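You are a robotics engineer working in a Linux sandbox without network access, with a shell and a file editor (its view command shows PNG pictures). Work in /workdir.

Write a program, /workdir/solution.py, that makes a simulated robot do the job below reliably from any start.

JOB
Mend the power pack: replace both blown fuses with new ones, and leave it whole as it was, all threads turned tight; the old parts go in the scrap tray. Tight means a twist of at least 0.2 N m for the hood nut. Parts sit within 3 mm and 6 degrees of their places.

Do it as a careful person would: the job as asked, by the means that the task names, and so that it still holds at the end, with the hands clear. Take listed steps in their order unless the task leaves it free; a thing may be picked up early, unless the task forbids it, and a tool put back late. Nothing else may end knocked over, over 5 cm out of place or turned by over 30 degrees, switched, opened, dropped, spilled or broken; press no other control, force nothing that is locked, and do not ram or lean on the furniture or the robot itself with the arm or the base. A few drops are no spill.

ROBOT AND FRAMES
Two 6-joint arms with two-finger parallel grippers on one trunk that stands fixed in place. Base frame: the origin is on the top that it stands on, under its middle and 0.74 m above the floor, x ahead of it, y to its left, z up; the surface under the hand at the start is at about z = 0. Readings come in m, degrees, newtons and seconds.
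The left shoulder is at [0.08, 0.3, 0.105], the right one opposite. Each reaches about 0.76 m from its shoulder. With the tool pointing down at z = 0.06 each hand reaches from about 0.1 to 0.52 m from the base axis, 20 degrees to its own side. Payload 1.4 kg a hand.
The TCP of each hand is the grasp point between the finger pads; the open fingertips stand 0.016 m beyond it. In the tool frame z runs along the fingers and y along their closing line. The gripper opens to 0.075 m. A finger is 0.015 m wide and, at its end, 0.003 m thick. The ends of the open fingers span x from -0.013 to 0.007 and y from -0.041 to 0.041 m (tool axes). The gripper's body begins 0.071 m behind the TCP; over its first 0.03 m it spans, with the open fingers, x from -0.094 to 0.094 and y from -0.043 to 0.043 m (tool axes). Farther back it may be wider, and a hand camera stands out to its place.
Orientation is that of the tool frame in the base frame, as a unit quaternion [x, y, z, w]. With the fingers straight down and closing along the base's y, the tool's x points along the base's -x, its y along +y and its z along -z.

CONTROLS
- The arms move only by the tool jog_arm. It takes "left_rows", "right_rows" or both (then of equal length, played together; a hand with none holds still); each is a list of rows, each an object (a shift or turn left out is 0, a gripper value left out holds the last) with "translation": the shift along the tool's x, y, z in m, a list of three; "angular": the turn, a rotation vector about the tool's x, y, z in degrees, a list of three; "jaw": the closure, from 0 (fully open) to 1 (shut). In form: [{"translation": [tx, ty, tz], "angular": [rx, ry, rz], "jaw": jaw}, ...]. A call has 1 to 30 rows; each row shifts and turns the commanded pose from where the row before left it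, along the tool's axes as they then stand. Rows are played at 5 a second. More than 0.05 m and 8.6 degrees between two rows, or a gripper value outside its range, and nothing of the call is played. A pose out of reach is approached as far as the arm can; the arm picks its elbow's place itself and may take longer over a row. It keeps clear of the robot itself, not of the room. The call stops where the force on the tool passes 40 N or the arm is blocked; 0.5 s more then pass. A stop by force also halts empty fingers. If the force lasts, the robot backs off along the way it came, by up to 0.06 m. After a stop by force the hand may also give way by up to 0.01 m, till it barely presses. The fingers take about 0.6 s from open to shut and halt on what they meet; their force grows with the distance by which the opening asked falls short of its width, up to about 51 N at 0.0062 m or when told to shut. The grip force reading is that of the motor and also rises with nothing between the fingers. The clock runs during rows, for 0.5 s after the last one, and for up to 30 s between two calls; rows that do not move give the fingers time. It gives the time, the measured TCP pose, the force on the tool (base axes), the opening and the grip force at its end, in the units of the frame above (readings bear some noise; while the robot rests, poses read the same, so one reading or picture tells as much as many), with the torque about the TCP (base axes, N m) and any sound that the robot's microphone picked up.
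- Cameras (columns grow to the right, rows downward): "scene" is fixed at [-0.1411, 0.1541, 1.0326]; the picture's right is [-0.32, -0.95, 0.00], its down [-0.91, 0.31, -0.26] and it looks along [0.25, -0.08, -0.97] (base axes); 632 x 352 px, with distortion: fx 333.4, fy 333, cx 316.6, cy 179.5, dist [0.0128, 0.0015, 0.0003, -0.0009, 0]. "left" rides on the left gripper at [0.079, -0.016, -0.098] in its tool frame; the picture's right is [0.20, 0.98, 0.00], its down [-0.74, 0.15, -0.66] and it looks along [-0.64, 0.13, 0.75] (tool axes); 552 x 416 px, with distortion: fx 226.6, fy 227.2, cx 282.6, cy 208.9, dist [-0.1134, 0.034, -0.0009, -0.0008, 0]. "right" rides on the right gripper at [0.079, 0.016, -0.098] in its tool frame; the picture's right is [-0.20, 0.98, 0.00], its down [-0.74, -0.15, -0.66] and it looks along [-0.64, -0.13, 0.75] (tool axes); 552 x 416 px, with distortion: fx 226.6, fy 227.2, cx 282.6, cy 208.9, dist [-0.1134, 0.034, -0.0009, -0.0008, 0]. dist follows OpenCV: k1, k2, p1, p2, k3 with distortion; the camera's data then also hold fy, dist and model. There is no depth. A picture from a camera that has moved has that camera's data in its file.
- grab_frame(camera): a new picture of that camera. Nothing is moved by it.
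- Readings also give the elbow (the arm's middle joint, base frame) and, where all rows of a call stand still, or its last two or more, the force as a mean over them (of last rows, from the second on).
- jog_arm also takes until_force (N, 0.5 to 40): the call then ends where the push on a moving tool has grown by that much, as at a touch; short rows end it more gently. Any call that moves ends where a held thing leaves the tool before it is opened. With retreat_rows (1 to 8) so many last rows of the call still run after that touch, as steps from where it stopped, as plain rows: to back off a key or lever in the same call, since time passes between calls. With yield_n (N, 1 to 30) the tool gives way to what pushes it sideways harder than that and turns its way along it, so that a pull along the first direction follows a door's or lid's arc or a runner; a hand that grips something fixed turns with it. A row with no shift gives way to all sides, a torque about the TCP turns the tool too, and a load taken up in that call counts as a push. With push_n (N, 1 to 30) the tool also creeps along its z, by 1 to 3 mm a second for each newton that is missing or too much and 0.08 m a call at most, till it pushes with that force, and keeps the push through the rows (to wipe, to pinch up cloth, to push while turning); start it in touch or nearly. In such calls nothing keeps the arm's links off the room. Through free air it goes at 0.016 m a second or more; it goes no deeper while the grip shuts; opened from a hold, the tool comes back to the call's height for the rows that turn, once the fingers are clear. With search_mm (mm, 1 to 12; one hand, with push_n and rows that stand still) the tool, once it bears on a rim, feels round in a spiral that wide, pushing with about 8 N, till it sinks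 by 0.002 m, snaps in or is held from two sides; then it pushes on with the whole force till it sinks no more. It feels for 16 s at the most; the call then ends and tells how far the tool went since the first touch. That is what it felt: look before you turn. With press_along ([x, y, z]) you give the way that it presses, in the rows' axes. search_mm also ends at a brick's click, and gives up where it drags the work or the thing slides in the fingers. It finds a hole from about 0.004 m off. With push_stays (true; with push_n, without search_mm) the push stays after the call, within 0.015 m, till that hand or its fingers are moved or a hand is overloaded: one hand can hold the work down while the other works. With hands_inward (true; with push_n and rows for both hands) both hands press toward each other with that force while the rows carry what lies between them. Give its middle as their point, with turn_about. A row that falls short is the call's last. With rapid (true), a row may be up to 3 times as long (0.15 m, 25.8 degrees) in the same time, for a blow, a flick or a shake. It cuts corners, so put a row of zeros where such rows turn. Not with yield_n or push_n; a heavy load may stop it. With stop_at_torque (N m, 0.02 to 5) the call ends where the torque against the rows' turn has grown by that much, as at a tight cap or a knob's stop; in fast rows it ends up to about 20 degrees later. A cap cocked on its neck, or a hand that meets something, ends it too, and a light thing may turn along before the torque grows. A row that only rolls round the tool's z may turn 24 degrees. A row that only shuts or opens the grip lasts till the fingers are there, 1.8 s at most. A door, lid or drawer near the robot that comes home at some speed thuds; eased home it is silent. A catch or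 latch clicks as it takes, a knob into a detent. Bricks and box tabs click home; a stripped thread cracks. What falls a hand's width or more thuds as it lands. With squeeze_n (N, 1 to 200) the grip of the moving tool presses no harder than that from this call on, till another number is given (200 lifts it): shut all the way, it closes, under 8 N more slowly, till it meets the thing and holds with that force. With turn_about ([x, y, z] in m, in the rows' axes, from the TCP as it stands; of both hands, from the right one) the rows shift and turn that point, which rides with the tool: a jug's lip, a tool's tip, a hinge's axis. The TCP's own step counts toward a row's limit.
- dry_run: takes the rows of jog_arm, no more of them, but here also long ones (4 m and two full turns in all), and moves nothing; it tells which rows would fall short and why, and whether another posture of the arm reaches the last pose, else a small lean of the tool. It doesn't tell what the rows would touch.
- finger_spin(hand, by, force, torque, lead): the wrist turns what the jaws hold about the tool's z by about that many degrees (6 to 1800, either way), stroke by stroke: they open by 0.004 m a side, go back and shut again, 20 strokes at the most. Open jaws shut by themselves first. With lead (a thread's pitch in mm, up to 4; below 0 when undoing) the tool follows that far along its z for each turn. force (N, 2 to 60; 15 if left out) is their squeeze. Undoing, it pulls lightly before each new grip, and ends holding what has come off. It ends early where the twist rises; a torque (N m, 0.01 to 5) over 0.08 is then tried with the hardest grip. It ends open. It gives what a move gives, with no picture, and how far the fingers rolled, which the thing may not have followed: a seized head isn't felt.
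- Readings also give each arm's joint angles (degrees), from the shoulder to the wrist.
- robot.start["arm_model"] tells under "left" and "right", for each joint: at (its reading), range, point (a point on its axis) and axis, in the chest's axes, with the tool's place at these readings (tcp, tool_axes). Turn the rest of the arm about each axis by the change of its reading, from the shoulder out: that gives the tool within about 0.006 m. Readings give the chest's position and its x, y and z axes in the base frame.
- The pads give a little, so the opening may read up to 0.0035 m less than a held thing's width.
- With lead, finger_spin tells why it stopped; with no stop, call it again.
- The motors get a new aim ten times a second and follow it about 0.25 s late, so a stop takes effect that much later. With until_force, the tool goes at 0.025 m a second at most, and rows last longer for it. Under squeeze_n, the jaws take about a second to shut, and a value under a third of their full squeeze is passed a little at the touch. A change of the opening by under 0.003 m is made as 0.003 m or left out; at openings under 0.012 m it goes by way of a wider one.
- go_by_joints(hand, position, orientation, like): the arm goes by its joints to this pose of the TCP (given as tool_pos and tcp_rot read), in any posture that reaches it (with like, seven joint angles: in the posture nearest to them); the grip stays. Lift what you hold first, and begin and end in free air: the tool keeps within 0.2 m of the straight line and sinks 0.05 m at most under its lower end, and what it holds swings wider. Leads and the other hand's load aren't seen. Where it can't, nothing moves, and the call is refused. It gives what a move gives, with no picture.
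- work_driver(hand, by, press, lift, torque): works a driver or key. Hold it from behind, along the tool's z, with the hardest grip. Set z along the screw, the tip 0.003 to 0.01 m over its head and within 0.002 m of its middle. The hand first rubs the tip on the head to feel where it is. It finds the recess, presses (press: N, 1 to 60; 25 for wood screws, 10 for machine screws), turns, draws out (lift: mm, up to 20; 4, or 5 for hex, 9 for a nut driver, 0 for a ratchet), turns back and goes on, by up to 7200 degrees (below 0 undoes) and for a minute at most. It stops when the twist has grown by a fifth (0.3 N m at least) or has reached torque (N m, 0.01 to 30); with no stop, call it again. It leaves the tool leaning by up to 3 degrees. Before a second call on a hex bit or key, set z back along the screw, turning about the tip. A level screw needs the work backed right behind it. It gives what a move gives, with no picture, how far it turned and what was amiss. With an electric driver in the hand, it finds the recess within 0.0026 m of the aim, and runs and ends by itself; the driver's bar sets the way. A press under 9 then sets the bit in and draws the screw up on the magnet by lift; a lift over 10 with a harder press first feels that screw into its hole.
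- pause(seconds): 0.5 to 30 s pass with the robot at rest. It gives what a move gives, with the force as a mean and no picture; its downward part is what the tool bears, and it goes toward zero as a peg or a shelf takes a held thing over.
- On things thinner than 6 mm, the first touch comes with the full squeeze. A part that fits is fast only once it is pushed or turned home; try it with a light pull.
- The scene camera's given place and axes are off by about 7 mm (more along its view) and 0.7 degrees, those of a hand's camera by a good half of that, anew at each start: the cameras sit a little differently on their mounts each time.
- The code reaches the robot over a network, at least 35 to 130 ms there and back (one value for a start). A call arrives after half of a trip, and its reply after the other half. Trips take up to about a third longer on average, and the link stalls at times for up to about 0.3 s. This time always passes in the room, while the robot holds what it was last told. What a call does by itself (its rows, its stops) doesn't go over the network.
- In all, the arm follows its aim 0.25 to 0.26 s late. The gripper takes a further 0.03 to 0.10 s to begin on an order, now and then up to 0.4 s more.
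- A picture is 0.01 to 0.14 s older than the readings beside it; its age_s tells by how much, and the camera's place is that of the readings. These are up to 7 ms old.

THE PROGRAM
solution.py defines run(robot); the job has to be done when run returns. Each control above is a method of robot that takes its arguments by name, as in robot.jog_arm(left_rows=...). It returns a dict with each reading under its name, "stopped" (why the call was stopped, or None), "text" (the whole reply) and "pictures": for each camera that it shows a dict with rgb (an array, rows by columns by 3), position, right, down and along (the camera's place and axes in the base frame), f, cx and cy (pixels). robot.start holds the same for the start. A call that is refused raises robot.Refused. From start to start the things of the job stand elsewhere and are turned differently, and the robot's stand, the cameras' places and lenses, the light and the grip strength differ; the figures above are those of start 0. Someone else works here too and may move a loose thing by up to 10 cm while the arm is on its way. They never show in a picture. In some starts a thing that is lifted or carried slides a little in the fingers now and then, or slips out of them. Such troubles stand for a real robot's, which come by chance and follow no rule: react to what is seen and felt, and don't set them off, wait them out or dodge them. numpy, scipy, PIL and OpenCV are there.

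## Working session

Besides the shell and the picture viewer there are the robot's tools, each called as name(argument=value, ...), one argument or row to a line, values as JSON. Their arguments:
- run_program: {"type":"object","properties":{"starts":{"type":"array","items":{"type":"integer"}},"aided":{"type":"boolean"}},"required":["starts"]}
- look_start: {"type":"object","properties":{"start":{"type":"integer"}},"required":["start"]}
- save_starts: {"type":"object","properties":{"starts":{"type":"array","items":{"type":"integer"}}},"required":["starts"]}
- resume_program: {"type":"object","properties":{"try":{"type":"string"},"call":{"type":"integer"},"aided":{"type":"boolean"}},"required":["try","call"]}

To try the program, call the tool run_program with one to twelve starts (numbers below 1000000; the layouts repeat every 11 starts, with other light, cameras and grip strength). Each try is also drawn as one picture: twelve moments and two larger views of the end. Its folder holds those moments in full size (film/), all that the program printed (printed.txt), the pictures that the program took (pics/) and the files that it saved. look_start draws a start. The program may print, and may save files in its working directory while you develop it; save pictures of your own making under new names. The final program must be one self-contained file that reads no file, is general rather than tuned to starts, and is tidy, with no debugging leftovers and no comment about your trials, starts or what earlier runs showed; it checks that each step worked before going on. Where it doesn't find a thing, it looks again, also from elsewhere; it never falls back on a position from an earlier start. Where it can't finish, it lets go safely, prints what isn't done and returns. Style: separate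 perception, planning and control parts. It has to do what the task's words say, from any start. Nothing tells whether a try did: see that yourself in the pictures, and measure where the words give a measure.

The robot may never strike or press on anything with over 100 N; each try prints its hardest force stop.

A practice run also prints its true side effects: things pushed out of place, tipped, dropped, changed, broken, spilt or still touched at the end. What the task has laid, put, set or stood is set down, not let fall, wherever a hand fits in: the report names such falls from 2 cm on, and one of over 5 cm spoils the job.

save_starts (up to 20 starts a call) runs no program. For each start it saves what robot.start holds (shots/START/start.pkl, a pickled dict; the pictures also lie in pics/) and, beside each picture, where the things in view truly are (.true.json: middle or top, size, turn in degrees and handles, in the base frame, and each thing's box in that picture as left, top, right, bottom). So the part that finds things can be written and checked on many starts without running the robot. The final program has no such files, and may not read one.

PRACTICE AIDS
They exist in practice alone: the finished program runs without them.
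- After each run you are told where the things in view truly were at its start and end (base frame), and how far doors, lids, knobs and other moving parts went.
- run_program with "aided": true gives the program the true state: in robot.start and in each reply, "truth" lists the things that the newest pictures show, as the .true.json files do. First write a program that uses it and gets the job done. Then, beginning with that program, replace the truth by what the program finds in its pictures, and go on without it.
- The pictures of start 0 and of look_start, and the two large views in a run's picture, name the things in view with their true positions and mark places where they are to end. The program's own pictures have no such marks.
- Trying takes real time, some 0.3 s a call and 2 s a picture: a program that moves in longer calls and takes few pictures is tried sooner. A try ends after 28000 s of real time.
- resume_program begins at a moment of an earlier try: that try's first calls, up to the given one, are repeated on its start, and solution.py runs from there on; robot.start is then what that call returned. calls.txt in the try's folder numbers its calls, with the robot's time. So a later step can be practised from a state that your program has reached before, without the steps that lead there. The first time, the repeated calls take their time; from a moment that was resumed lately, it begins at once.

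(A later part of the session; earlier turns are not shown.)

```bash
cd /workdir/src; sed -n 1,420p p2_perception.py
```

```text
# ======================================================================================
# Perception: from pictures to poses
# ======================================================================================

def stated_camera_pose(picture):
    axes = np.stack([picture["right"], picture["down"], picture["along"]], 1)
    return frame(picture["position"], Rotation.from_matrix(axes).as_matrix())


@functools.cache
def pixel_rays(shape, lens, distortion):
    """The line of sight of each pixel in the camera's frame, as three rows."""
    pixels = np.indices(shape, np.float32)[::-1].reshape(2, -1).T
    ideal = cv2.undistortPoints(pixels[:, None].copy(), np.reshape(lens, (3, 3)), np.array(distortion))[:, 0]
    return np.vstack([ideal.T, np.ones(len(ideal), np.float32)])


class View:
    """A picture and the pose of its camera. `blocked` marks where something known hides the view."""

    def __init__(self, picture, pose, tint=1.0):
        self.rgb = np.minimum(picture["rgb"] / tint, 255).astype(np.float32)
        self.pose = pose
        self.lens = np.array([[picture["f"], 0, picture["cx"]], [0, picture["fy"], picture["cy"]], [0, 0, 1]])
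        self.distortion = np.asarray(picture["dist"], float)
        self.blocked = np.zeros(self.rgb.shape[:2], np.uint8)

    @property
    def eye(self):
        return self.pose[:3, 3]

    def block(self, parts):
        rays = pixel_rays(self.blocked.shape, tuple(self.lens.ravel()), tuple(self.distortion))
        for corners in parts:
            faces = ConvexHull(np.vstack([np.zeros(3), apply(inverse(self.pose), corners)])).equations
            through_eye = faces[np.abs(faces[:, 3]) < 1e-9, :3].astype(np.float32)
            self.blocked |= (through_eye @ rays < 0).all(0).reshape(self.blocked.shape)
        self.blocked = cv2.dilate(self.blocked, np.ones((3, 3), np.uint8))

    def behind(self, parts):
        """A copy of the view that has these convex parts blocked as well."""
        view = copy.copy(self)
        view.blocked = self.blocked.copy()
        view.block(parts)
        return view

    def project(self, points):
        seen = (points - self.eye) @ self.pose[:3, :3]
        x, y = (np.clip(seen[..., i] / np.maximum(seen[..., 2], 1e-4), -4, 4) for i in (0, 1))
        k1, k2, p1, p2, k3 = self.distortion
        r2 = x * x + y * y
        gain = 1 + r2 * (k1 + r2 * (k2 + r2 * k3))
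        bent = np.stack([x * gain + 2 * p1 * x * y + p2 * (r2 + 2 * x * x),
                         y * gain + p1 * (r2 + 2 * y * y) + 2 * p2 * x * y], -1)
        return bent * np.diag(self.lens)[:2] + self.lens[:2, 2]

    def at_height(self, pose, height):
        """The pose moved along its line of sight to this height."""
        sight = pose[:3, 3] - self.eye
        return shifted(pose, sight * (height - pose[2, 3]) / sight[2])

    def sees(self, pixels):
        return sample(self.blocked, pixels, outside=1) == 0

    def smooth(self, sigma=0.5):
        return cv2.GaussianBlur(self.rgb, (0, 0), sigma)


def sample(image, pixels, outside=np.nan):
    return map_coordinates(image, [pixels[..., 1], pixels[..., 0]], order=1, cval=outside, output=float)


class Plan:
    """A level grid of cells over a rectangle, on which views are laid out as seen from above."""

    def __init__(self, low, high, height, step):
        self.step = step
        xs, ys = (np.arange(a, b + step / 2, step) for a, b in zip(low[:2], high[:2]))
        self.points = np.stack([*np.meshgrid(xs, ys), np.full((len(ys), len(xs)), height)], -1)

    @classmethod
    def around(cls, point, radius, step):
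        return cls(point - radius, point + radius, point[2], step)

    def lay_out(self, view):
        """The view's colour at each cell, and whether the cell is seen at all."""
        pixels = view.project(self.points).astype(np.float32)
        rgb = cv2.remap(view.rgb, pixels, None, cv2.INTER_LINEAR, borderMode=cv2.BORDER_REPLICATE)
        hidden = cv2.remap(view.blocked, pixels, None, cv2.INTER_NEAREST, borderValue=1)
        return rgb, hidden == 0

    def match(self, evidence, inside, arounds, radius, yaws=(0,), scales=(1.0,)):
        """Places for a shape, the best first: where the evidence inside it exceeds that in each area around it.

        `inside` and the `arounds` tell for points (x, y) of the shape's frame whether they count.
        Yields the score, the pose and the scale."""
        reach = int(radius / self.step)
        across, along = np.mgrid[-reach:reach + 1, -reach:reach + 1][::-1] * self.step
        evidence = evidence.astype(np.float32)
        variants = list(itertools.product(yaws, scales))
        best, chosen = np.full(evidence.shape, -np.inf, np.float32), np.zeros(evidence.shape, int)
        for index, (yaw, scale) in enumerate(variants):
            cos, sin, _ = heading(yaw) / scale
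            x, y = across * cos + along * sin, along * cos - across * sin
            inner = inside(x, y)
            outers = (around(x, y) & ~inner for around in arounds)
            kernels = (inner / inner.sum() - outer / outer.sum() for outer in outers)
            scores = np.min([cv2.filter2D(evidence, -1, kernel.astype(np.float32), borderType=cv2.BORDER_CONSTANT)
                             for kernel in kernels], 0)
            chosen[scores > best] = index
            best = np.maximum(best, scores)
        while True:
            cell = np.unravel_index(best.argmax(), best.shape)
            yaw, scale = variants[chosen[cell]]
            yield best[cell], level(self.points[cell], yaw), scale
            cv2.circle(best, (int(cell[1]), int(cell[0])), reach // 2, -1e9, -1)


def rectangle(half_x, half_y, at_x=0.0, at_y=0.0):
    return lambda x, y: (np.abs(x - at_x) < half_x) & (np.abs(y - at_y) < half_y)


def ring(inner, outer):
    return lambda x, y: (np.hypot(x, y) >= inner) & (np.hypot(x, y) < outer)


def ramp(values, low, high):
    return np.clip((values - low) / (high - low), 0, 1)


# ---- fitting a model's edges to a picture --------------------------------------------

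def edge(start, end, count, darker):
    """Samples of a straight edge: each a point, the edge's direction and the way to its darker side."""
    start, end = np.asarray(start, float), np.asarray(end, float)
    return np.array([[start + (end - start) * (i + 0.5) / count, unit(end - start), darker] for i in range(count)])


def project_edges(view, edges, pose):
    """The edge samples in the picture, with normals that point to the darker side."""
    pixels = view.project(apply(pose, edges[:, 0]))
    along, darker = (view.project(apply(pose, edges[:, 0] + 1e-4 * edges[:, i])) - pixels for i in (1, 2))
    normals = unit(along)[:, ::-1] * [-1, 1]
    return pixels, normals * np.sign((darker * normals).sum(1))[:, None]


def trace(image, pixels, normals, reach):
    """Where a grey image falls, or a colour image changes, most steeply along each normal, and by how much a pixel."""
    offsets = np.arange(-reach - 1, reach + 1.01, 0.25)
    lines = pixels[:, None] + offsets[None, :, None] * normals[:, None]
    values = np.array([sample(channel, lines) for channel in np.atleast_3d(image).transpose(2, 0, 1)])
    falls, offsets = np.nan_to_num(values[..., :-4] - values[..., 4:]), offsets[2:-2]
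    falls = falls[0] if image.ndim == 2 else np.linalg.norm(falls, axis=0)
    rows, peak = np.arange(len(pixels)), falls[:, 1:-1].argmax(1) + 1
    height = falls[rows, peak]
    near = np.clip(peak[:, None] + np.arange(-4, 5), 0, len(offsets) - 1)
    weights = np.maximum(falls[rows[:, None], near] - 0.4 * height[:, None], 0)
    shift = (weights * offsets[near]).sum(1) / np.maximum(weights.sum(1), 1e-9)
    is_peak = (height >= falls[rows, peak - 1]) & (height >= falls[rows, peak + 1])
    return pixels + normals * shift[:, None], height * is_peak


def fit_edges(view, image, edges, guess, freedom, reaches, contrast, pivot=None, keep=None):
    """The pose near the guess at which the model's edges lie on the image's.

    `freedom` is how far the guess may be off along and about its own axes, turning about the pivot.
    Returns the pose and, for each edge sample, how many pixels from its place it was found."""
    centre = guess if pivot is None else frame(pivot, guess[:3, :3])
    freedom = np.asarray(freedom, float)

    def posed(change):
        shift, rotation = np.split(change * freedom, 2)
        return centre @ frame(shift, turn(rotation)) @ inverse(centre) @ guess

    def misses(change):
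        return ((view.project(apply(posed(change), edges[:, 0])) - found) * normals).sum(1)

    def costs(change, scale):
        """Edges that are far off count for little; the guess always counts."""
        miss = misses(change)[used] / scale
        return np.append(scale * np.sign(miss) * np.sqrt(np.log1p(miss ** 2)), 0.3 * change)

    change = np.zeros(6)
    for reach in reaches:
        pixels, normals = project_edges(view, edges, posed(change))
        found, strength = trace(image, pixels, normals, reach)
        used = (strength > contrast) & view.sees(found)
        if keep is not None:
            used &= keep(found, normals)
        change = least_squares(costs, change, args=(0.15 * reach + 0.1,), max_nfev=20).x
    return posed(change), np.where(used, np.abs(misses(change)), np.inf)


def hues(rgb):
    """Two channels that shade doesn't change, and the brightness."""
    red, green, blue = np.log(np.moveaxis(rgb, -1, 0) + 10)
    return np.stack([(red - blue) / 2, green - (red + blue) / 2, 0.3 * green], -1)


def edge_image(view, kind):
    """The channels in which a thing's outline shows best."""
    rgb = view.smooth()
    if kind in NUTS:
        return (rgb[..., :1] - rgb[..., 2:]) / 200
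    return rgb / 200 if kind == "blown fuse" else hues(rgb)  # a blown fuse's dark sides mirror the ground's hue


def outline(view, corners, pose):
    """Edge samples around a convex shape, as the view sees it at this pose."""
    pixels = view.project(apply(pose, corners))
    hull = cv2.convexHull(pixels.astype(np.float32), returnPoints=False).ravel()
    sides = [(a, b, 1 + int(np.linalg.norm(pixels[a] - pixels[b]) / 2)) for a, b in zip(hull, np.roll(hull, 1))]
    return np.concatenate([edge(corners[a], corners[b], count, corners.mean(0) - corners[a]) for a, b, count in sides])


def outside_of(view, edges, corners, pose):
    """Those edge samples that the view sees beside a convex shape."""
    hull = ConvexHull(view.project(apply(pose, corners))).equations
    return edges[(view.project(apply(pose, edges[:, 0])) @ hull[:, :2].T + hull[:, 2] > 0).any(1)]


def edges_of(view, kind, pose):
    outlines = [outline(view, corners, pose) for corners in SHAPES[kind]]
    if kind == "nut on edge":
        outlines = [outside_of(view, edges, other, pose) for edges, other in zip(outlines, SHAPES[kind][::-1])]
        facing_eye = unit(apply(inverse(pose), view.eye))[0]
        if abs(facing_eye) > 0.5:
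            outlines.append(outline(view, cylinder(BORE, np.sign(facing_eye) * NUT_HEIGHT / 2)[:, ::-1], pose))
    return np.concatenate(outlines)


def fit_shape(view, kind, guess, freedom, reaches=(4, 3, 2, 1.5)):
    """The pose at which a thing fills its outline, and the share of the visible outline that bears it out."""
    edges = edges_of(view, kind, guess)
    pose, misses = fit_edges(view, edge_image(view, kind), edges, guess, freedom, reaches, 0.025)
    visible = view.sees(view.project(apply(pose, edges[:, 0])))
    return pose, (misses < 0.8).sum() / max(visible.sum(), 0.5 * len(edges))


def best_fit(view, kind, guess, freedom, along=X, spread=(0, 0.003, -0.003, 0.006, -0.006)):
    """The best of the fits that begin at several points along one of the thing's axes."""
    return max((fit_shape(view, kind, guess @ frame(by * along), freedom) for by in spread), key=itemgetter(1))


# ---- the hand's own camera -----------------------------------------------------------

def finger_edges(opening, camera_y):
    """The fingers' outline as the hand's camera sees it."""
    lines = [((5.8, 0.5, 15.6), (6.4, 1.8, 15.6), 2, -Z), ((6.5, 3.3, 12.7), (6.4, 6.8, -6.8), 8, -Y),
             ((6.6, 10.8, -19.4), (6.4, 22.5, -47.1), 14, -Y), ((-9.6, -0.2, 10), (-48.7, 2.3, -32.5), 14, Y)]
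    edges = []
    for side in (1, -1):
        mirror, jaw = np.array([1, side, 1]), side * (opening / 2 + 0.0004) * Y
        inner_face_shows = side * camera_y - opening / 2 < -0.012
        edges += [edge(mirror * start / 1e3 + jaw, mirror * end / 1e3 + jaw, count, mirror * darker)
                  for start, end, count, darker in lines[:4 if inner_face_shows else 3]]
    return np.concatenate(edges)


def calibrate_mount(picture, opening, stated):
    """The camera's pose in the tool frame, from where the fingers are in its picture."""
    view = View(picture, stated)
    image = view.smooth(0.6).max(2)
    edges = finger_edges(opening, stated[1, 3])
    _, normals = project_edges(view, edges, np.eye(4))
    shifts = lattice((-0.009, -0.009, -0.018), (0.009, 0.009, 0.018), (0.001, 0.001, 0.002)) @ stated[:3, :3].T
    pixels = view.project(edges[None, :, 0] + shifts[:, None])
    outside, inside = (np.log(sample(image, pixels + side * 2.5 * normals, 0) + 40) for side in (-1, 1))
    guess = frame(shifts[np.clip(outside - inside, -0.3, 0.3).mean(1).argmax()])
    fingers, _ = fit_edges(view, image, edges, guess, [0.003] * 3 + [0.15] * 3, (4, 2, 2), 4, pivot=view.eye)
    return inverse(fingers) @ stated


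def camera_tint(picture, opening, mount):
    """The camera's colour cast, from how the grey hand looks in its picture."""
    view = View(picture, mount)
    view.block(hand_parts(opening))
    hand = view.rgb[cv2.erode(view.blocked, np.ones((15, 15), np.uint8)) > 0]
    low, high = np.percentile(hand.sum(1), (20, 85))
    grey = hand[(hand.sum(1) > low) & (hand.sum(1) < high)].mean(0)
    return grey / grey.max()


# ---- the pack ------------------------------------------------------------------------

def slot_edges():
    near, far = SLOT_SPAN
    edges = []
    for x, side in itertools.product((np.arange(SLOTS) - SLOTS // 2) * SLOT_PITCH, (1, -1)):
        for flank in (1, -1):
            start, end = ((x + flank * SLOT_WIDTH / 2, side * y, HOOD_TOP) for y in (near + 0.002, far - 0.002))
            edges.append(edge(start, end, 5, -flank * X))
        for y, inward in ((side * near, side * Y), (side * far, -side * Y)):
            edges.append(edge((x - 0.001, y, HOOD_TOP), (x + 0.001, y, HOOD_TOP), 1, inward))
    return np.concatenate(edges)


def on_slots(x, y):
    in_row = (np.abs(x) < SLOTS * SLOT_PITCH / 2) & (np.abs(np.abs(y) - np.mean(SLOT_SPAN)) < np.ptp(SLOT_SPAN) / 2)
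    return in_row & (np.abs((x + SLOT_PITCH / 2) % SLOT_PITCH - SLOT_PITCH / 2) < 0.0015)


def find_hood(view, guess, radius=0.03, turns=8):
    """The hood's pose by its two rows of slots, within this far and this many degrees of the guess."""
    plan = Plan.around(apply(guess, HOOD_TOP * Z), radius + 0.075, 0.0007)
    rgb, seen = plan.lay_out(view)
    blue = rgb[..., 2]
    filled = cv2.morphologyEx(blue, cv2.MORPH_CLOSE, cv2.getStructuringElement(cv2.MORPH_ELLIPSE, (9, 9)))
    grooves = np.clip((filled - blue) / (filled + 10), 0, 0.3) * seen
    yaws, scales = yaw_of(guess) + np.arange(-turns, turns + 0.1, 2), np.arange(0.88, 1.13, 0.02)
    _, top, scale = next(plan.match(grooves, on_slots, [rectangle(0.06, 0.056)], 0.09, yaws, scales))
    top[:3, 3] = view.eye + (top[:3, 3] - view.eye) / scale
    image, edges = np.log(view.smooth()[..., 2] + 10), slot_edges()
    pose, misses = fit_edges(view, image, edges, top @ frame(-HOOD_TOP * Z), [0.02] * 3 + [5] * 3,
                             (3, 3, 3, 2, 2, 1.5, 1.5), 0.08, pivot=top[:3, 3])
    visible = view.sees(view.project(apply(pose, edges[:, 0])))
    return pose if (misses < 0.5).sum() > max(70, 0.55 * visible.sum()) else None


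def greenness(rgb):
    return (rgb[..., 1] - np.maximum(rgb[..., 0], rgb[..., 2])) / (rgb[..., 1] + 10)


def boardness(rgb):
    return ramp(greenness(rgb), 0.1, 0.25)


def rim_edges():
    """Where the open pack's green board meets its pale rim."""
    a, b = BOARD_HALF
    flanks = [edge((0.003 - a, side * b, DECK), (a - 0.003, side * b, DECK), 50, -side * Y) for side in (1, -1)]
    ends = [edge((side * a, 0.003 - b, DECK), (side * a, b - 0.003, DECK), 34, -side * X) for side in (1, -1)]
    return np.concatenate(flanks + ends)


def clip_edges():
    """The tops of the four brass clips, each a U that opens toward the middle of its holder."""
    lines = [((22.7, 0.8), (22.7, 7.5), 4, X), ((19.5, 0), (19.5, 4.5), 3, -X), ((12, 8.3), (21.7, 8.3), 5, Y),
             ((12, 5.5), (18.5, 5.5), 4, -Y), ((11, 6.2), (11, 7.6), 1, -X)]
    mirrors = [np.array([x, y, 1]) for x in (1, -1) for y in (1, -1)]
    edges = []
    for holder, mirror, (*ends, count, darker) in itertools.product(HOLDERS, mirrors, lines):
        start, end = (holder + mirror * (*point, 1.5) / 1e3 for point in ends)
        edges.append(edge(start, end, count, mirror * darker))
    return np.concatenate(edges)


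def find_board(view, guess):
    """The open pack's pose by the rim of its board and by its clips."""
    rgb, rim = view.smooth(), rim_edges()
    green, brass = greenness(rgb), brassiness(rgb)
    edges = np.concatenate([rim, clip_edges()])
    on_rim, along_pack = np.arange(len(edges)) < len(rim), np.abs(edges[:, 1, 0]) > 0.5

    def has_its_colour(pixels, normals):
        green_inside = sample(green, pixels + 3.5 * normals, 0) > 0.12
        return np.where(on_rim, green_inside, sample(brass, pixels - 1.5 * normals, 0) > 0.3)

    pose, misses = fit_edges(view, 2 * rgb[..., 0] - rgb[..., 2], edges, guess, [0.003] * 3 + [0.15, 0.15, 0.6],
                             (11, 7, 5, 3, 2, 2), 12, pivot=view.eye, keep=has_its_colour)
    return pose if (misses[along_pack] < 0.6).sum() >= 25 and (misses[~along_pack] < 0.6).sum() >= 12 else None


def calibrate_joints(sightings, pack):
    """Sets the arms' joint offsets so that all sightings agree on one level pack; returns its pose.

    A sighting is an arm's kinematics, its tool's pose as read and the tool's true pose in the pack's frame."""
    arms = list(dict.fromkeys(kinematics for kinematics, _, _ in sightings))
    usual = np.tile([1.0, 1.0, 1.0, 2.0, 2.0, 2.0], len(arms))

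    def misses(unknowns):
        placed = level((*unknowns[:2], 0), unknowns[2])
        for kinematics, offsets in zip(arms, unknowns[3:].reshape(-1, 6)):
            kinematics.offsets = offsets
        errors = [unknowns[3:] / usual]
        for kinematics, read, on_pack in sightings:
            believed, seen = kinematics.true_pose(read), placed @ on_pack
            errors += [(believed[:3, 3] - seen[:3, 3]) / 0.001, turn_between(seen, believed) / 0.35]
        return np.concatenate(errors)

    start = np.concatenate([pack[:2, 3], [yaw_of(pack)], np.zeros(len(usual))])
    best = least_squares(misses, start, x_scale=[0.01, 0.01, 1, *usual], loss="soft_l1").x
    misses(best)
    return level((*best[:2], 0), best[2])


# ---- the table -----------------------------------------------------------------------

def brassiness(rgb):
    red, green, blue = np.moveaxis(rgb, -1, 0) + 10
    return ramp((green - blue) / green, 0.3, 0.45) * (red > 0.95 * green) * (red < 1.7 * green)


def redness(rgb):
    red, green, blue = np.moveaxis(rgb, -1, 0) + 10
    return ramp((red - green) / red, 0.1, 0.3) * ramp(blue / green, 0.72, 0.82)


def woodenness(rgb):
    red, green, blue = np.moveaxis(rgb, -1, 0) + 10
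    return ramp((red - green) / red, 0.05, 0.12) * ramp((green - blue) / green, 0.12, 0.2)


def blueness(rgb):
    red, _, blue = np.moveaxis(rgb, -1, 0) + 10
    return ramp((blue - red) / blue, 0.1, 0.25)


def tableness(rgb):
    """How much a colour is that of the blue mat or of the green table top."""
    red, green, blue = np.moveaxis(rgb, -1, 0) + 10
    return np.maximum(blueness(rgb), ramp(1 - (red + blue) / (2 * green), 0.04, 0.1))


class TableMap:
    """The table as seen from above: for each cell the median colour of all views that show it."""

    def __init__(self, views):
        self.plan = Plan((-0.2, -0.6), (0.5, 0.6), 0.0, 0.003)
        layers = [np.ma.array(rgb, mask=np.dstack([~seen] * 3)) for rgb, seen in map(self.plan.lay_out, views)]
```

```bash
cd /workdir/src; sed -n 420,751p p2_perception.py
```

```text
        layers = [np.ma.array(rgb, mask=np.dstack([~seen] * 3)) for rgb, seen in map(self.plan.lay_out, views)]
        self.rgb = np.ma.median(np.ma.array(layers), axis=0).filled(0)
        bare = cv2.medianBlur((tableness(self.rgb) > 0.5).astype(np.uint8), 9)
        self.bare_within = cv2.distanceTransform(np.pad(bare, 1), cv2.DIST_L2, 5)[1:-1, 1:-1] * self.plan.step

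    def bare_around(self, points):
        """How far the table is bare around each point."""
        return sample(self.bare_within, (points - self.plan.points[0, 0])[..., :2] / self.plan.step, outside=0)

    def find_leaflet(self):
        """By the white margin along its foot."""
        white = (1 - tableness(self.rgb)) * ramp(self.rgb.min(2), 70, 120) - tableness(self.rgb)
        half = LEAFLET_WIDTH / 2
        margin, around = rectangle(half, 0.006, 0, 0.006), rectangle(half + 0.02, 0.016, 0, -0.004)
        score, pose, _ = next(self.plan.match(white, margin, [around], 0.24, range(-150, -29, 2)))
        return pose if score > 0.8 else None


def find_slab(view, evidence, half, height, near, radius, blur=0.0):
    """The score and the pose (on the table) of the best rectangle of this colour and size in a view."""
    plan = Plan.around(np.append(near[:2], height), radius + half.max(), 0.002)
    rgb, seen = plan.lay_out(view)

    def border(x, y):
        return rectangle(*half + blur + 0.01)(x, y) & ~rectangle(*half + blur)(x, y)

    votes = (2 * evidence(rgb) - 1) * seen
    score, pose, _ = next(plan.match(votes, rectangle(*half), [border], 0.115, range(0, 180, 3)))
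    return score / 2, shifted(pose, -height * Z)


def find_tray(view):
    """The certainty and the pose of the scrap tray."""
    score, guess = find_slab(view, redness, TRAY_HALF, TRAY_RIM * 0.7, view.eye, 0.22, blur=0.005)
    if score <= 0.4:
        return score / 2, guess
    pose, share = fit_shape(view, "tray", guess, ON_THE_LEVEL, reaches=(12, 8, 5, 3, 2))
    return score * (1 + share) / 2, pose


# ---- small things --------------------------------------------------------------------

ON_THE_LEVEL = (0.004, 0.004, 0, 0, 0, 10)  # how a thing is free to move in a fit
SURE = 0.5  # the certainty from which a sighting of a nut or a fuse counts


def spot_nuts(view, centre, radius):
    """Likely nuts at the centre's height, as (score, pose)."""
    plan = Plan.around(centre, radius + NUT_RADIUS, 0.0015)
    rgb, seen = plan.lay_out(view)
    glare = ramp(rgb[..., :2].min(-1), 215, 240)
    places = plan.match(np.maximum(brassiness(rgb), glare) * seen, ring(0.005, NUT_RADIUS), [ring(0.018, 0.026)], 0.04)
    return [place[:2] for place in itertools.takewhile(lambda place: place[0] > 0.4, places)]


def spot_fuses(view, centre, radius):
    """Likely fuses at the centre's height, as (score, pose). They are greyer than their ground."""
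    plan = Plan.around(centre, radius + FUSE_LENGTH / 2, 0.0015)
    rgb, seen = plan.lay_out(view)
    ground = cv2.medianBlur(rgb.astype(np.uint8), 31).astype(np.float32)
    colour, ground_colour = (np.linalg.norm(hues(image)[..., :2] - (0.025, 0), axis=-1) for image in (rgb, ground))
    evidence = np.where(seen, ramp(1 - colour / np.maximum(ground_colour, 0.08), 0.25, 0.6), 0.2)
    flanks = [rectangle(0.016, 0.002, 0, side * 0.0095) for side in (1, -1)]
    ends = [rectangle(0.003, 0.005, side * 0.027) for side in (1, -1)]
    places = plan.match(evidence, rectangle(0.019, 0.004), flanks + ends, 0.036, range(0, 180, 10))
    return [place[:2] for place in itertools.takewhile(lambda place: place[0] > 0.3, places)]


def fuse_kind(view, pose):
    """A new fuse has a body that is brighter than its ground, a blown one a much darker one."""
    body = lattice((-0.006, -0.002, 0), (0.006, 0.002, 0), 0.001)
    ground = lattice((-0.02, -0.015, 0), (0.02, 0.015, 0), (0.002, 1, 1))
    brightness = view.rgb.max(2)
    body, ground = (np.median(sample(brightness, view.project(apply(pose, points)), 0)) for points in (body, ground))
    return "new fuse" if body > 1.05 * ground else "blown fuse" if body < 0.7 * ground else None


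def fit_rims(view, guess):
    """A new fuse's pose, corrected along its length by the rims of its caps, and whether those show."""
    eye = apply(inverse(guess), view.eye)
    near = np.sign(eye[0]) * X
    arc = np.array([turn(angle * X) @ unit(eye * [0, 1, 1]) * FUSE_RADIUS for angle in range(-45, 46, 10)])
    rims = np.array([arc - 0.0104 * near, arc + 0.0104 * near, arc + 0.0197 * near, 0.019 * near - arc])
    slides = np.arange(-0.008, 0.0081, 0.0001)
    slid = rims + slides[:, None, None, None] * X
    before, after = (view.project(apply(guess, slid + by * X)) for by in (-0.0004, 0.0004))
    channels = np.log(view.smooth() + 10).transpose(2, 0, 1)
    steps = np.linalg.norm([sample(channel, before, 0) - sample(channel, after, 0) for channel in channels], axis=0)
    scores = np.sqrt(np.minimum(steps, 0.35).mean(2)).mean(1) ** 2
    best = (scores - 4 * np.abs(slides)).argmax()
    return (guess @ frame(slides[best] * X), True) if scores[best] > 0.14 else (guess, False)


def find_fuses(view, kind, centre, radius):
    """The fuses of this kind that lie at the centre's height, as (certainty, pose, kind)."""
    spotted = [(score, pose) for score, pose in spot_fuses(view, centre, radius) if fuse_kind(view, pose) == kind]
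    fits = [(score, *best_fit(view, kind, pose, ON_THE_LEVEL, spread=(0, 0.003, -0.003))) for score, pose in spotted[:6]]
    return [(score * share, fit_rims(view, pose)[0] if kind == "new fuse" else pose, kind) for score, pose, share in fits]


def fit_on_edge(view, guess):
    """The best fit of a nut that stands on its edge, whichever way it faces."""
    fit = functools.partial(fit_shape, view, "nut on edge", freedom=ON_THE_LEVEL)
    rough = sorted((fit(turned(guess, yaw * Z), reaches=(4, 3)) for yaw in range(0, 360, 30)), key=itemgetter(1))
    return max((fit(pose, reaches=(2, 1.5)) for pose, _ in rough[-4:]), key=itemgetter(1))


def find_nuts(view, kind, centre, radius):
    """The nuts on the surface where one of this kind would be at the centre, as (certainty, pose, how it may lie)."""
    found, surface = [], centre[2] - HEIGHT_AT_REST[kind]
    for score, spot in spot_nuts(view, centre, radius)[:6]:
        for lie in FLAT_NUTS:
            pose, share = fit_shape(view, lie, view.at_height(spot, surface + HEIGHT_AT_REST[lie]), ON_THE_LEVEL)
            found.append((score * share, pose, lie))
        pose, share = fit_on_edge(view, view.at_height(spot, surface + NUT_RADIUS))
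        found.append((share - 0.15, pose, "nut on edge"))
    return found


def find_pack(views):
    """The closed pack, by a pair of nuts with the hood's slots between them."""
    nuts = [(score, pose[:3, 3], view)
            for view in views for score, pose in spot_nuts(view, np.append(view.eye[:2], STUD_TOP), 0.3)]
    span = np.linalg.norm(STUDS[1] - STUDS[0])
    pairs = [(a, b) for a, b in itertools.permutations(nuts, 2) if abs(np.linalg.norm(b[1] - a[1]) - span) < 0.04]
    pairs.sort(key=lambda pair: -2 * pair[0][0] - pair[1][0] - (pair[0][2] is pair[1][2]))
    for (_, a, view), (_, b, _) in pairs[:24]:
        middle, yaw = a + span / 2 * unit(b - a), np.degrees(np.arctan2(b[1] - a[1], b[0] - a[0]))
        hood = find_hood(view, level((*middle[:2], 0), yaw))
        if hood is not None:
            return levelled(hood)
    return None


def clips_seen(view, pack):
    """How much brass there is where the open pack has its fuse clips."""
    clip = lattice((-0.005, -0.008, 0), (0.005, 0.008, 0), 0.001)
    clips = [holder + side * 0.015 * X + clip for holder in HOLDERS for side in (1, -1)]
    return sample(brassiness(view.rgb), view.project(apply(pack, np.vstack(clips))), 0).mean()


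def shows_new_fuse(view, pose):
    """Whether the white body of a new fuse is at this pose."""
    body, ground = (view.project(apply(pose, lattice((-0.007, y - 0.001, z), (0.007, y + 0.001, z), 0.001)))
                    for y, z in ((0, 0), (0.02, DECK - pose[2, 3])))
    return np.median(sample(view.rgb.min(2), body, 0)) > 1.5 * np.median(sample(view.rgb.min(2), ground, 255))


# ---- what is where -------------------------------------------------------------------


@dataclass(eq=False)
class Thing:
    kind: str  # "hood", or one of NUTS or FUSES
    pose: np.ndarray = field(default_factory=frame)
    place: str = None  # "pack" (mounted), "hand" or the surface that it lies on; None while that isn't known
    seat: np.ndarray = field(default_factory=frame)  # where it is mounted, in the pack's frame
    tried: list = field(default_factory=list)  # the arms and yaws of the grasps that haven't got it
    spots: list = field(default_factory=list)  # where it has been set down


@dataclass
class World:
    """What is known of the table. The fixtures are poses, or None while they haven't been seen."""
    pack: np.ndarray = None
    tray: np.ndarray = None
    rest: np.ndarray = None
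    leaflet: np.ndarray = None  # at the middle of its front foot, with y toward its back
    table: TableMap = None
    things: list = field(default_factory=list)

    def all(self, *kinds):
        return [thing for thing in self.things if thing.kind in kinds]

    @property
    def hood(self):
        return self.all("hood")[0]

    def obstacles(self, without=(), floor=0.0):
        """All that a hand working on a surface at this height has to keep off."""
        found = FURNITURE + FOOT_PLATES
        if self.pack is not None:
            found += [block(self.pack, PACK_HALF, 0, DECK), box(self.pack, (-0.064, 0.018, 0), (0.08, 0.052, 0.084))]
            found += [block(self.pack @ frame(stud), (0.004, 0.004), -0.06, 0) for stud in STUDS]
            found += [block(self.pack @ frame(holder), (0.022, 0.008), -0.02, 0.002) for holder in HOLDERS]
        if self.tray is not None:
            for axis, side in itertools.product((0, 1), (1, -1)):
                wall = TRAY_HALF.copy()
                wall[axis] = 0.003
                middle = np.eye(3)[axis] * side * (TRAY_HALF[axis] - 0.003)
                found.append(block(self.tray @ frame(middle), wall, 0, TRAY_RIM))
        if self.rest is not None:
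            found += [block(self.rest @ frame(cradle), (0.003, 0.01), 0, REST_TOP) for cradle in CRADLES]
            if floor < REST_BASE / 2:
                found.append(block(self.rest, REST_HALF, 0, REST_BASE))
        if self.leaflet is not None:
            board, half = self.leaflet @ frame(rotation=turn(-LEAFLET_LEAN * X)), LEAFLET_WIDTH / 2 + 0.012
            found.append(box(board, (-half, -0.008, 0), (half, 0.2, LEAFLET_LENGTH)))
        things = [thing for thing in self.things if thing.place and thing not in without]
        return found + [part for thing in things for part in boxes_of(thing)]

    def screens(self, height=0.0):
        """The corners of all that is tall enough to hide things lying at this height."""
        ball = unit(lattice((-1, -1, -1), (1, 1, 1), 1))
        rods = [np.vstack([start + radius * ball, end + radius * ball]) for start, end, radius in TRUNK]
        parts = rods + [corners_of(obstacle) for obstacle in self.obstacles(without=self.all(*NUTS, *FUSES))]
        tall = [corners for corners in parts if corners[:, 2].max() > height + 0.03]
        return [np.maximum(corners, (-np.inf, -np.inf, height)) for corners in tall]

    def surfaces(self, kind):
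        """Where a loose thing can lie, the highest first, as {name: (pose at the height of its origin, half size)}."""
        hood = self.hood
        tops = {"hood": (hood.pose if hood.place in ("pack", "table") else None, HOOD_TOP, PACK_HALF),
                "board": (self.pack if hood.place != "pack" else None, DECK, BOARD_HALF - 0.003),
                "rest": (self.rest, REST_BASE, REST_HALF), "tray": (self.tray, TRAY_FLOOR, TRAY_HALF),
                "table": (TABLE_MIDDLE, 0.0, TABLE_HALF)}
        return {name: (shifted(pose, (height + HEIGHT_AT_REST[kind]) * Z), half)
                for name, (pose, height, half) in tops.items() if pose is not None}

    def locate(self, view, kind, near, radius):
        """The nuts or fuses that a view shows within this radius of a pose, as (certainty, pose, kind, surface)."""
        surfaces, find = self.surfaces(kind), find_nuts if kind in NUTS else find_fuses

        def surface_under(pose):
            under = (name for name, (top, half) in surfaces.items() if all(np.abs(inverse(top) @ pose)[:2, 3] < half))
            return next(under, None)

        found = []
        for name, (top, half) in surfaces.items():
            size = np.linalg.norm(half)
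            if apart(top, near) < radius + size:
                centre, reach = (top, size) if size < radius else (levelled(near, top[2, 3]), radius)
                unscreened = view.behind(self.screens(top[2, 3] - HEIGHT_AT_REST[kind]))
                found += [(*seen, name) for seen in find(unscreened, kind, centre[:3, 3], reach)
                          if surface_under(seen[1]) == name and apart(seen[1], near) < radius]
        return found

    def sees(self, thing, views, radius=None):
        """Notes where these views show a loose thing, if they do: anywhere, or within a radius of where it was."""
        if thing.kind == "hood":
            return self.sees_loose_hood(views[0])
        alike = self.all(*NUTS) if thing.kind in NUTS else self.all(thing.kind)
        others = [other.pose for other in alike if other is not thing and other.place]
        found = []
        for view in views:
            region = (thing.pose, radius) if radius else (view.pose, 0.28)
            for certainty, pose, kind, surface in self.locate(view, thing.kind, *region):
                expected = thing.place is not None and apart(pose, thing.pose) < 0.006
                is_other = any(apart(view.at_height(pose, other[2, 3]), other) <= 0.014 for other in others)
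                if certainty + 0.23 * (expected and kind == thing.kind) > SURE and not is_other:
                    found.append((certainty + 0.3 * expected + 0.08 * (kind == thing.kind), pose, kind, surface))
        if found:
            self.note(thing, *max(found, key=itemgetter(0))[1:])
        return bool(found)

    def note(self, thing, pose, kind, surface):
        """Takes a sighting of a nut or a fuse over. A nut may have fallen back onto a stud."""
        if kind in FUSES:
            pose = aligned(pose, thing.pose)
        elif kind in FLAT_NUTS:
            pose = level(pose[:3, 3], yaw_of(thing.pose))
        thing.pose, thing.kind, thing.place = pose, kind, surface
        for stud in STUDS if kind in NUTS and surface in ("hood", "board") else ():
            if apart(pose, self.pack @ frame(stud)) < 0.01:
                thing.pose, thing.kind, thing.place = levelled(self.pack @ frame(stud), NUT_FREE), "nut", "pack"

    def hides(self, view, thing):
        """Whether something tall stands between the camera and where a thing is thought to be."""
        view = view.behind(self.screens(thing.pose[2, 3] - HEIGHT_AT_REST[thing.kind]))
        return thing.kind != "hood" and view.sees(view.project(corners_of(boxes_of(thing)[0]))).mean() < 0.7

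    def sees_loose_hood(self, view):
        """Notes whether the hood lies on the table, has fallen back into its seat or is askew on top of something."""
        hood, on_table = self.hood, HEIGHT_AT_REST["hood"]
        heights = (hood.pose[2, 3],) if hood.place else (on_table, on_table / 2, 0.0)
        sought = (find_hood(view, levelled(hood.pose, height), *reach)
                  for reach in ((0.03, 8), (0.16, 46)) for height in heights)
        pose = next((pose for pose in sought if pose is not None), None)
        if pose is None:
            return False
        if tilt_of(pose) < 5 and pose[2, 3] < on_table + 0.01:
            hood.pose, hood.place = levelled(pose, on_table), "table"
        elif tilt_of(pose) < 3 and apart(pose, self.pack) < 0.012 and abs(pose[2, 3]) < 0.007:
            self.mount(hood, hood.seat)
        else:
            hood.pose, hood.place = pose, "askew"
        return True

    def sees_tray(self, views):
        """Notes where these views show the tray, if they do. What lies in it has moved with it."""
        certainty, tray = max((find_tray(view.behind(self.screens())) for view in views), key=itemgetter(0))
        if certainty < 0.5:
            return False
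        if self.tray is not None:
            tray = aligned(tray, self.tray)
            self.move_things(("tray",), tray @ inverse(self.tray))
        self.tray = tray
        return True

    def sight_pack(self, view, far=False):
        """The pack's pose by its hood or its board, or None. It is sought near where it was, or farther off."""
        view = view.behind([corners_of(boxes_of(thing)[0]) for thing in self.things if thing.place == "hand"])
        if self.hood.place == "pack":
            pose = find_hood(view, self.pack, *((0.14, 46) if far else (0.02, 4)))
        else:
            guess = find_slab(view, boardness, BOARD_HALF, DECK, self.pack[:3, 3], 0.12)[1] if far else self.pack
            pose = find_board(view, aligned(guess, self.pack))
        if pose is not None:
            self.move_things(("pack", "board"), levelled(pose) @ inverse(self.pack))
            self.pack = levelled(pose)
        return pose

    def move_things(self, places, motion):
        for thing in self.things:
            if thing.place in places:
                thing.pose = motion @ thing.pose

    def mount(self, thing, seat):
        thing.seat, thing.pose, thing.place = seat, self.pack @ seat, "pack"

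    def turn_pack_round(self):
        """The pack's front is where its back was taken to be."""
        self.pack = self.pack @ HALF_TURN
        for thing in self.things:
            thing.seat = HALF_TURN @ thing.seat

    def free_seats(self, seats, but):
        """Those of these places on the pack that no other thing is mounted in."""
        taken = [thing.pose for thing in self.things if thing.place == "pack" and thing not in (but, self.hood)]
        return [seat for seat in seats if all(apart(self.pack @ seat, pose) > 0.02 for pose in taken)]
```

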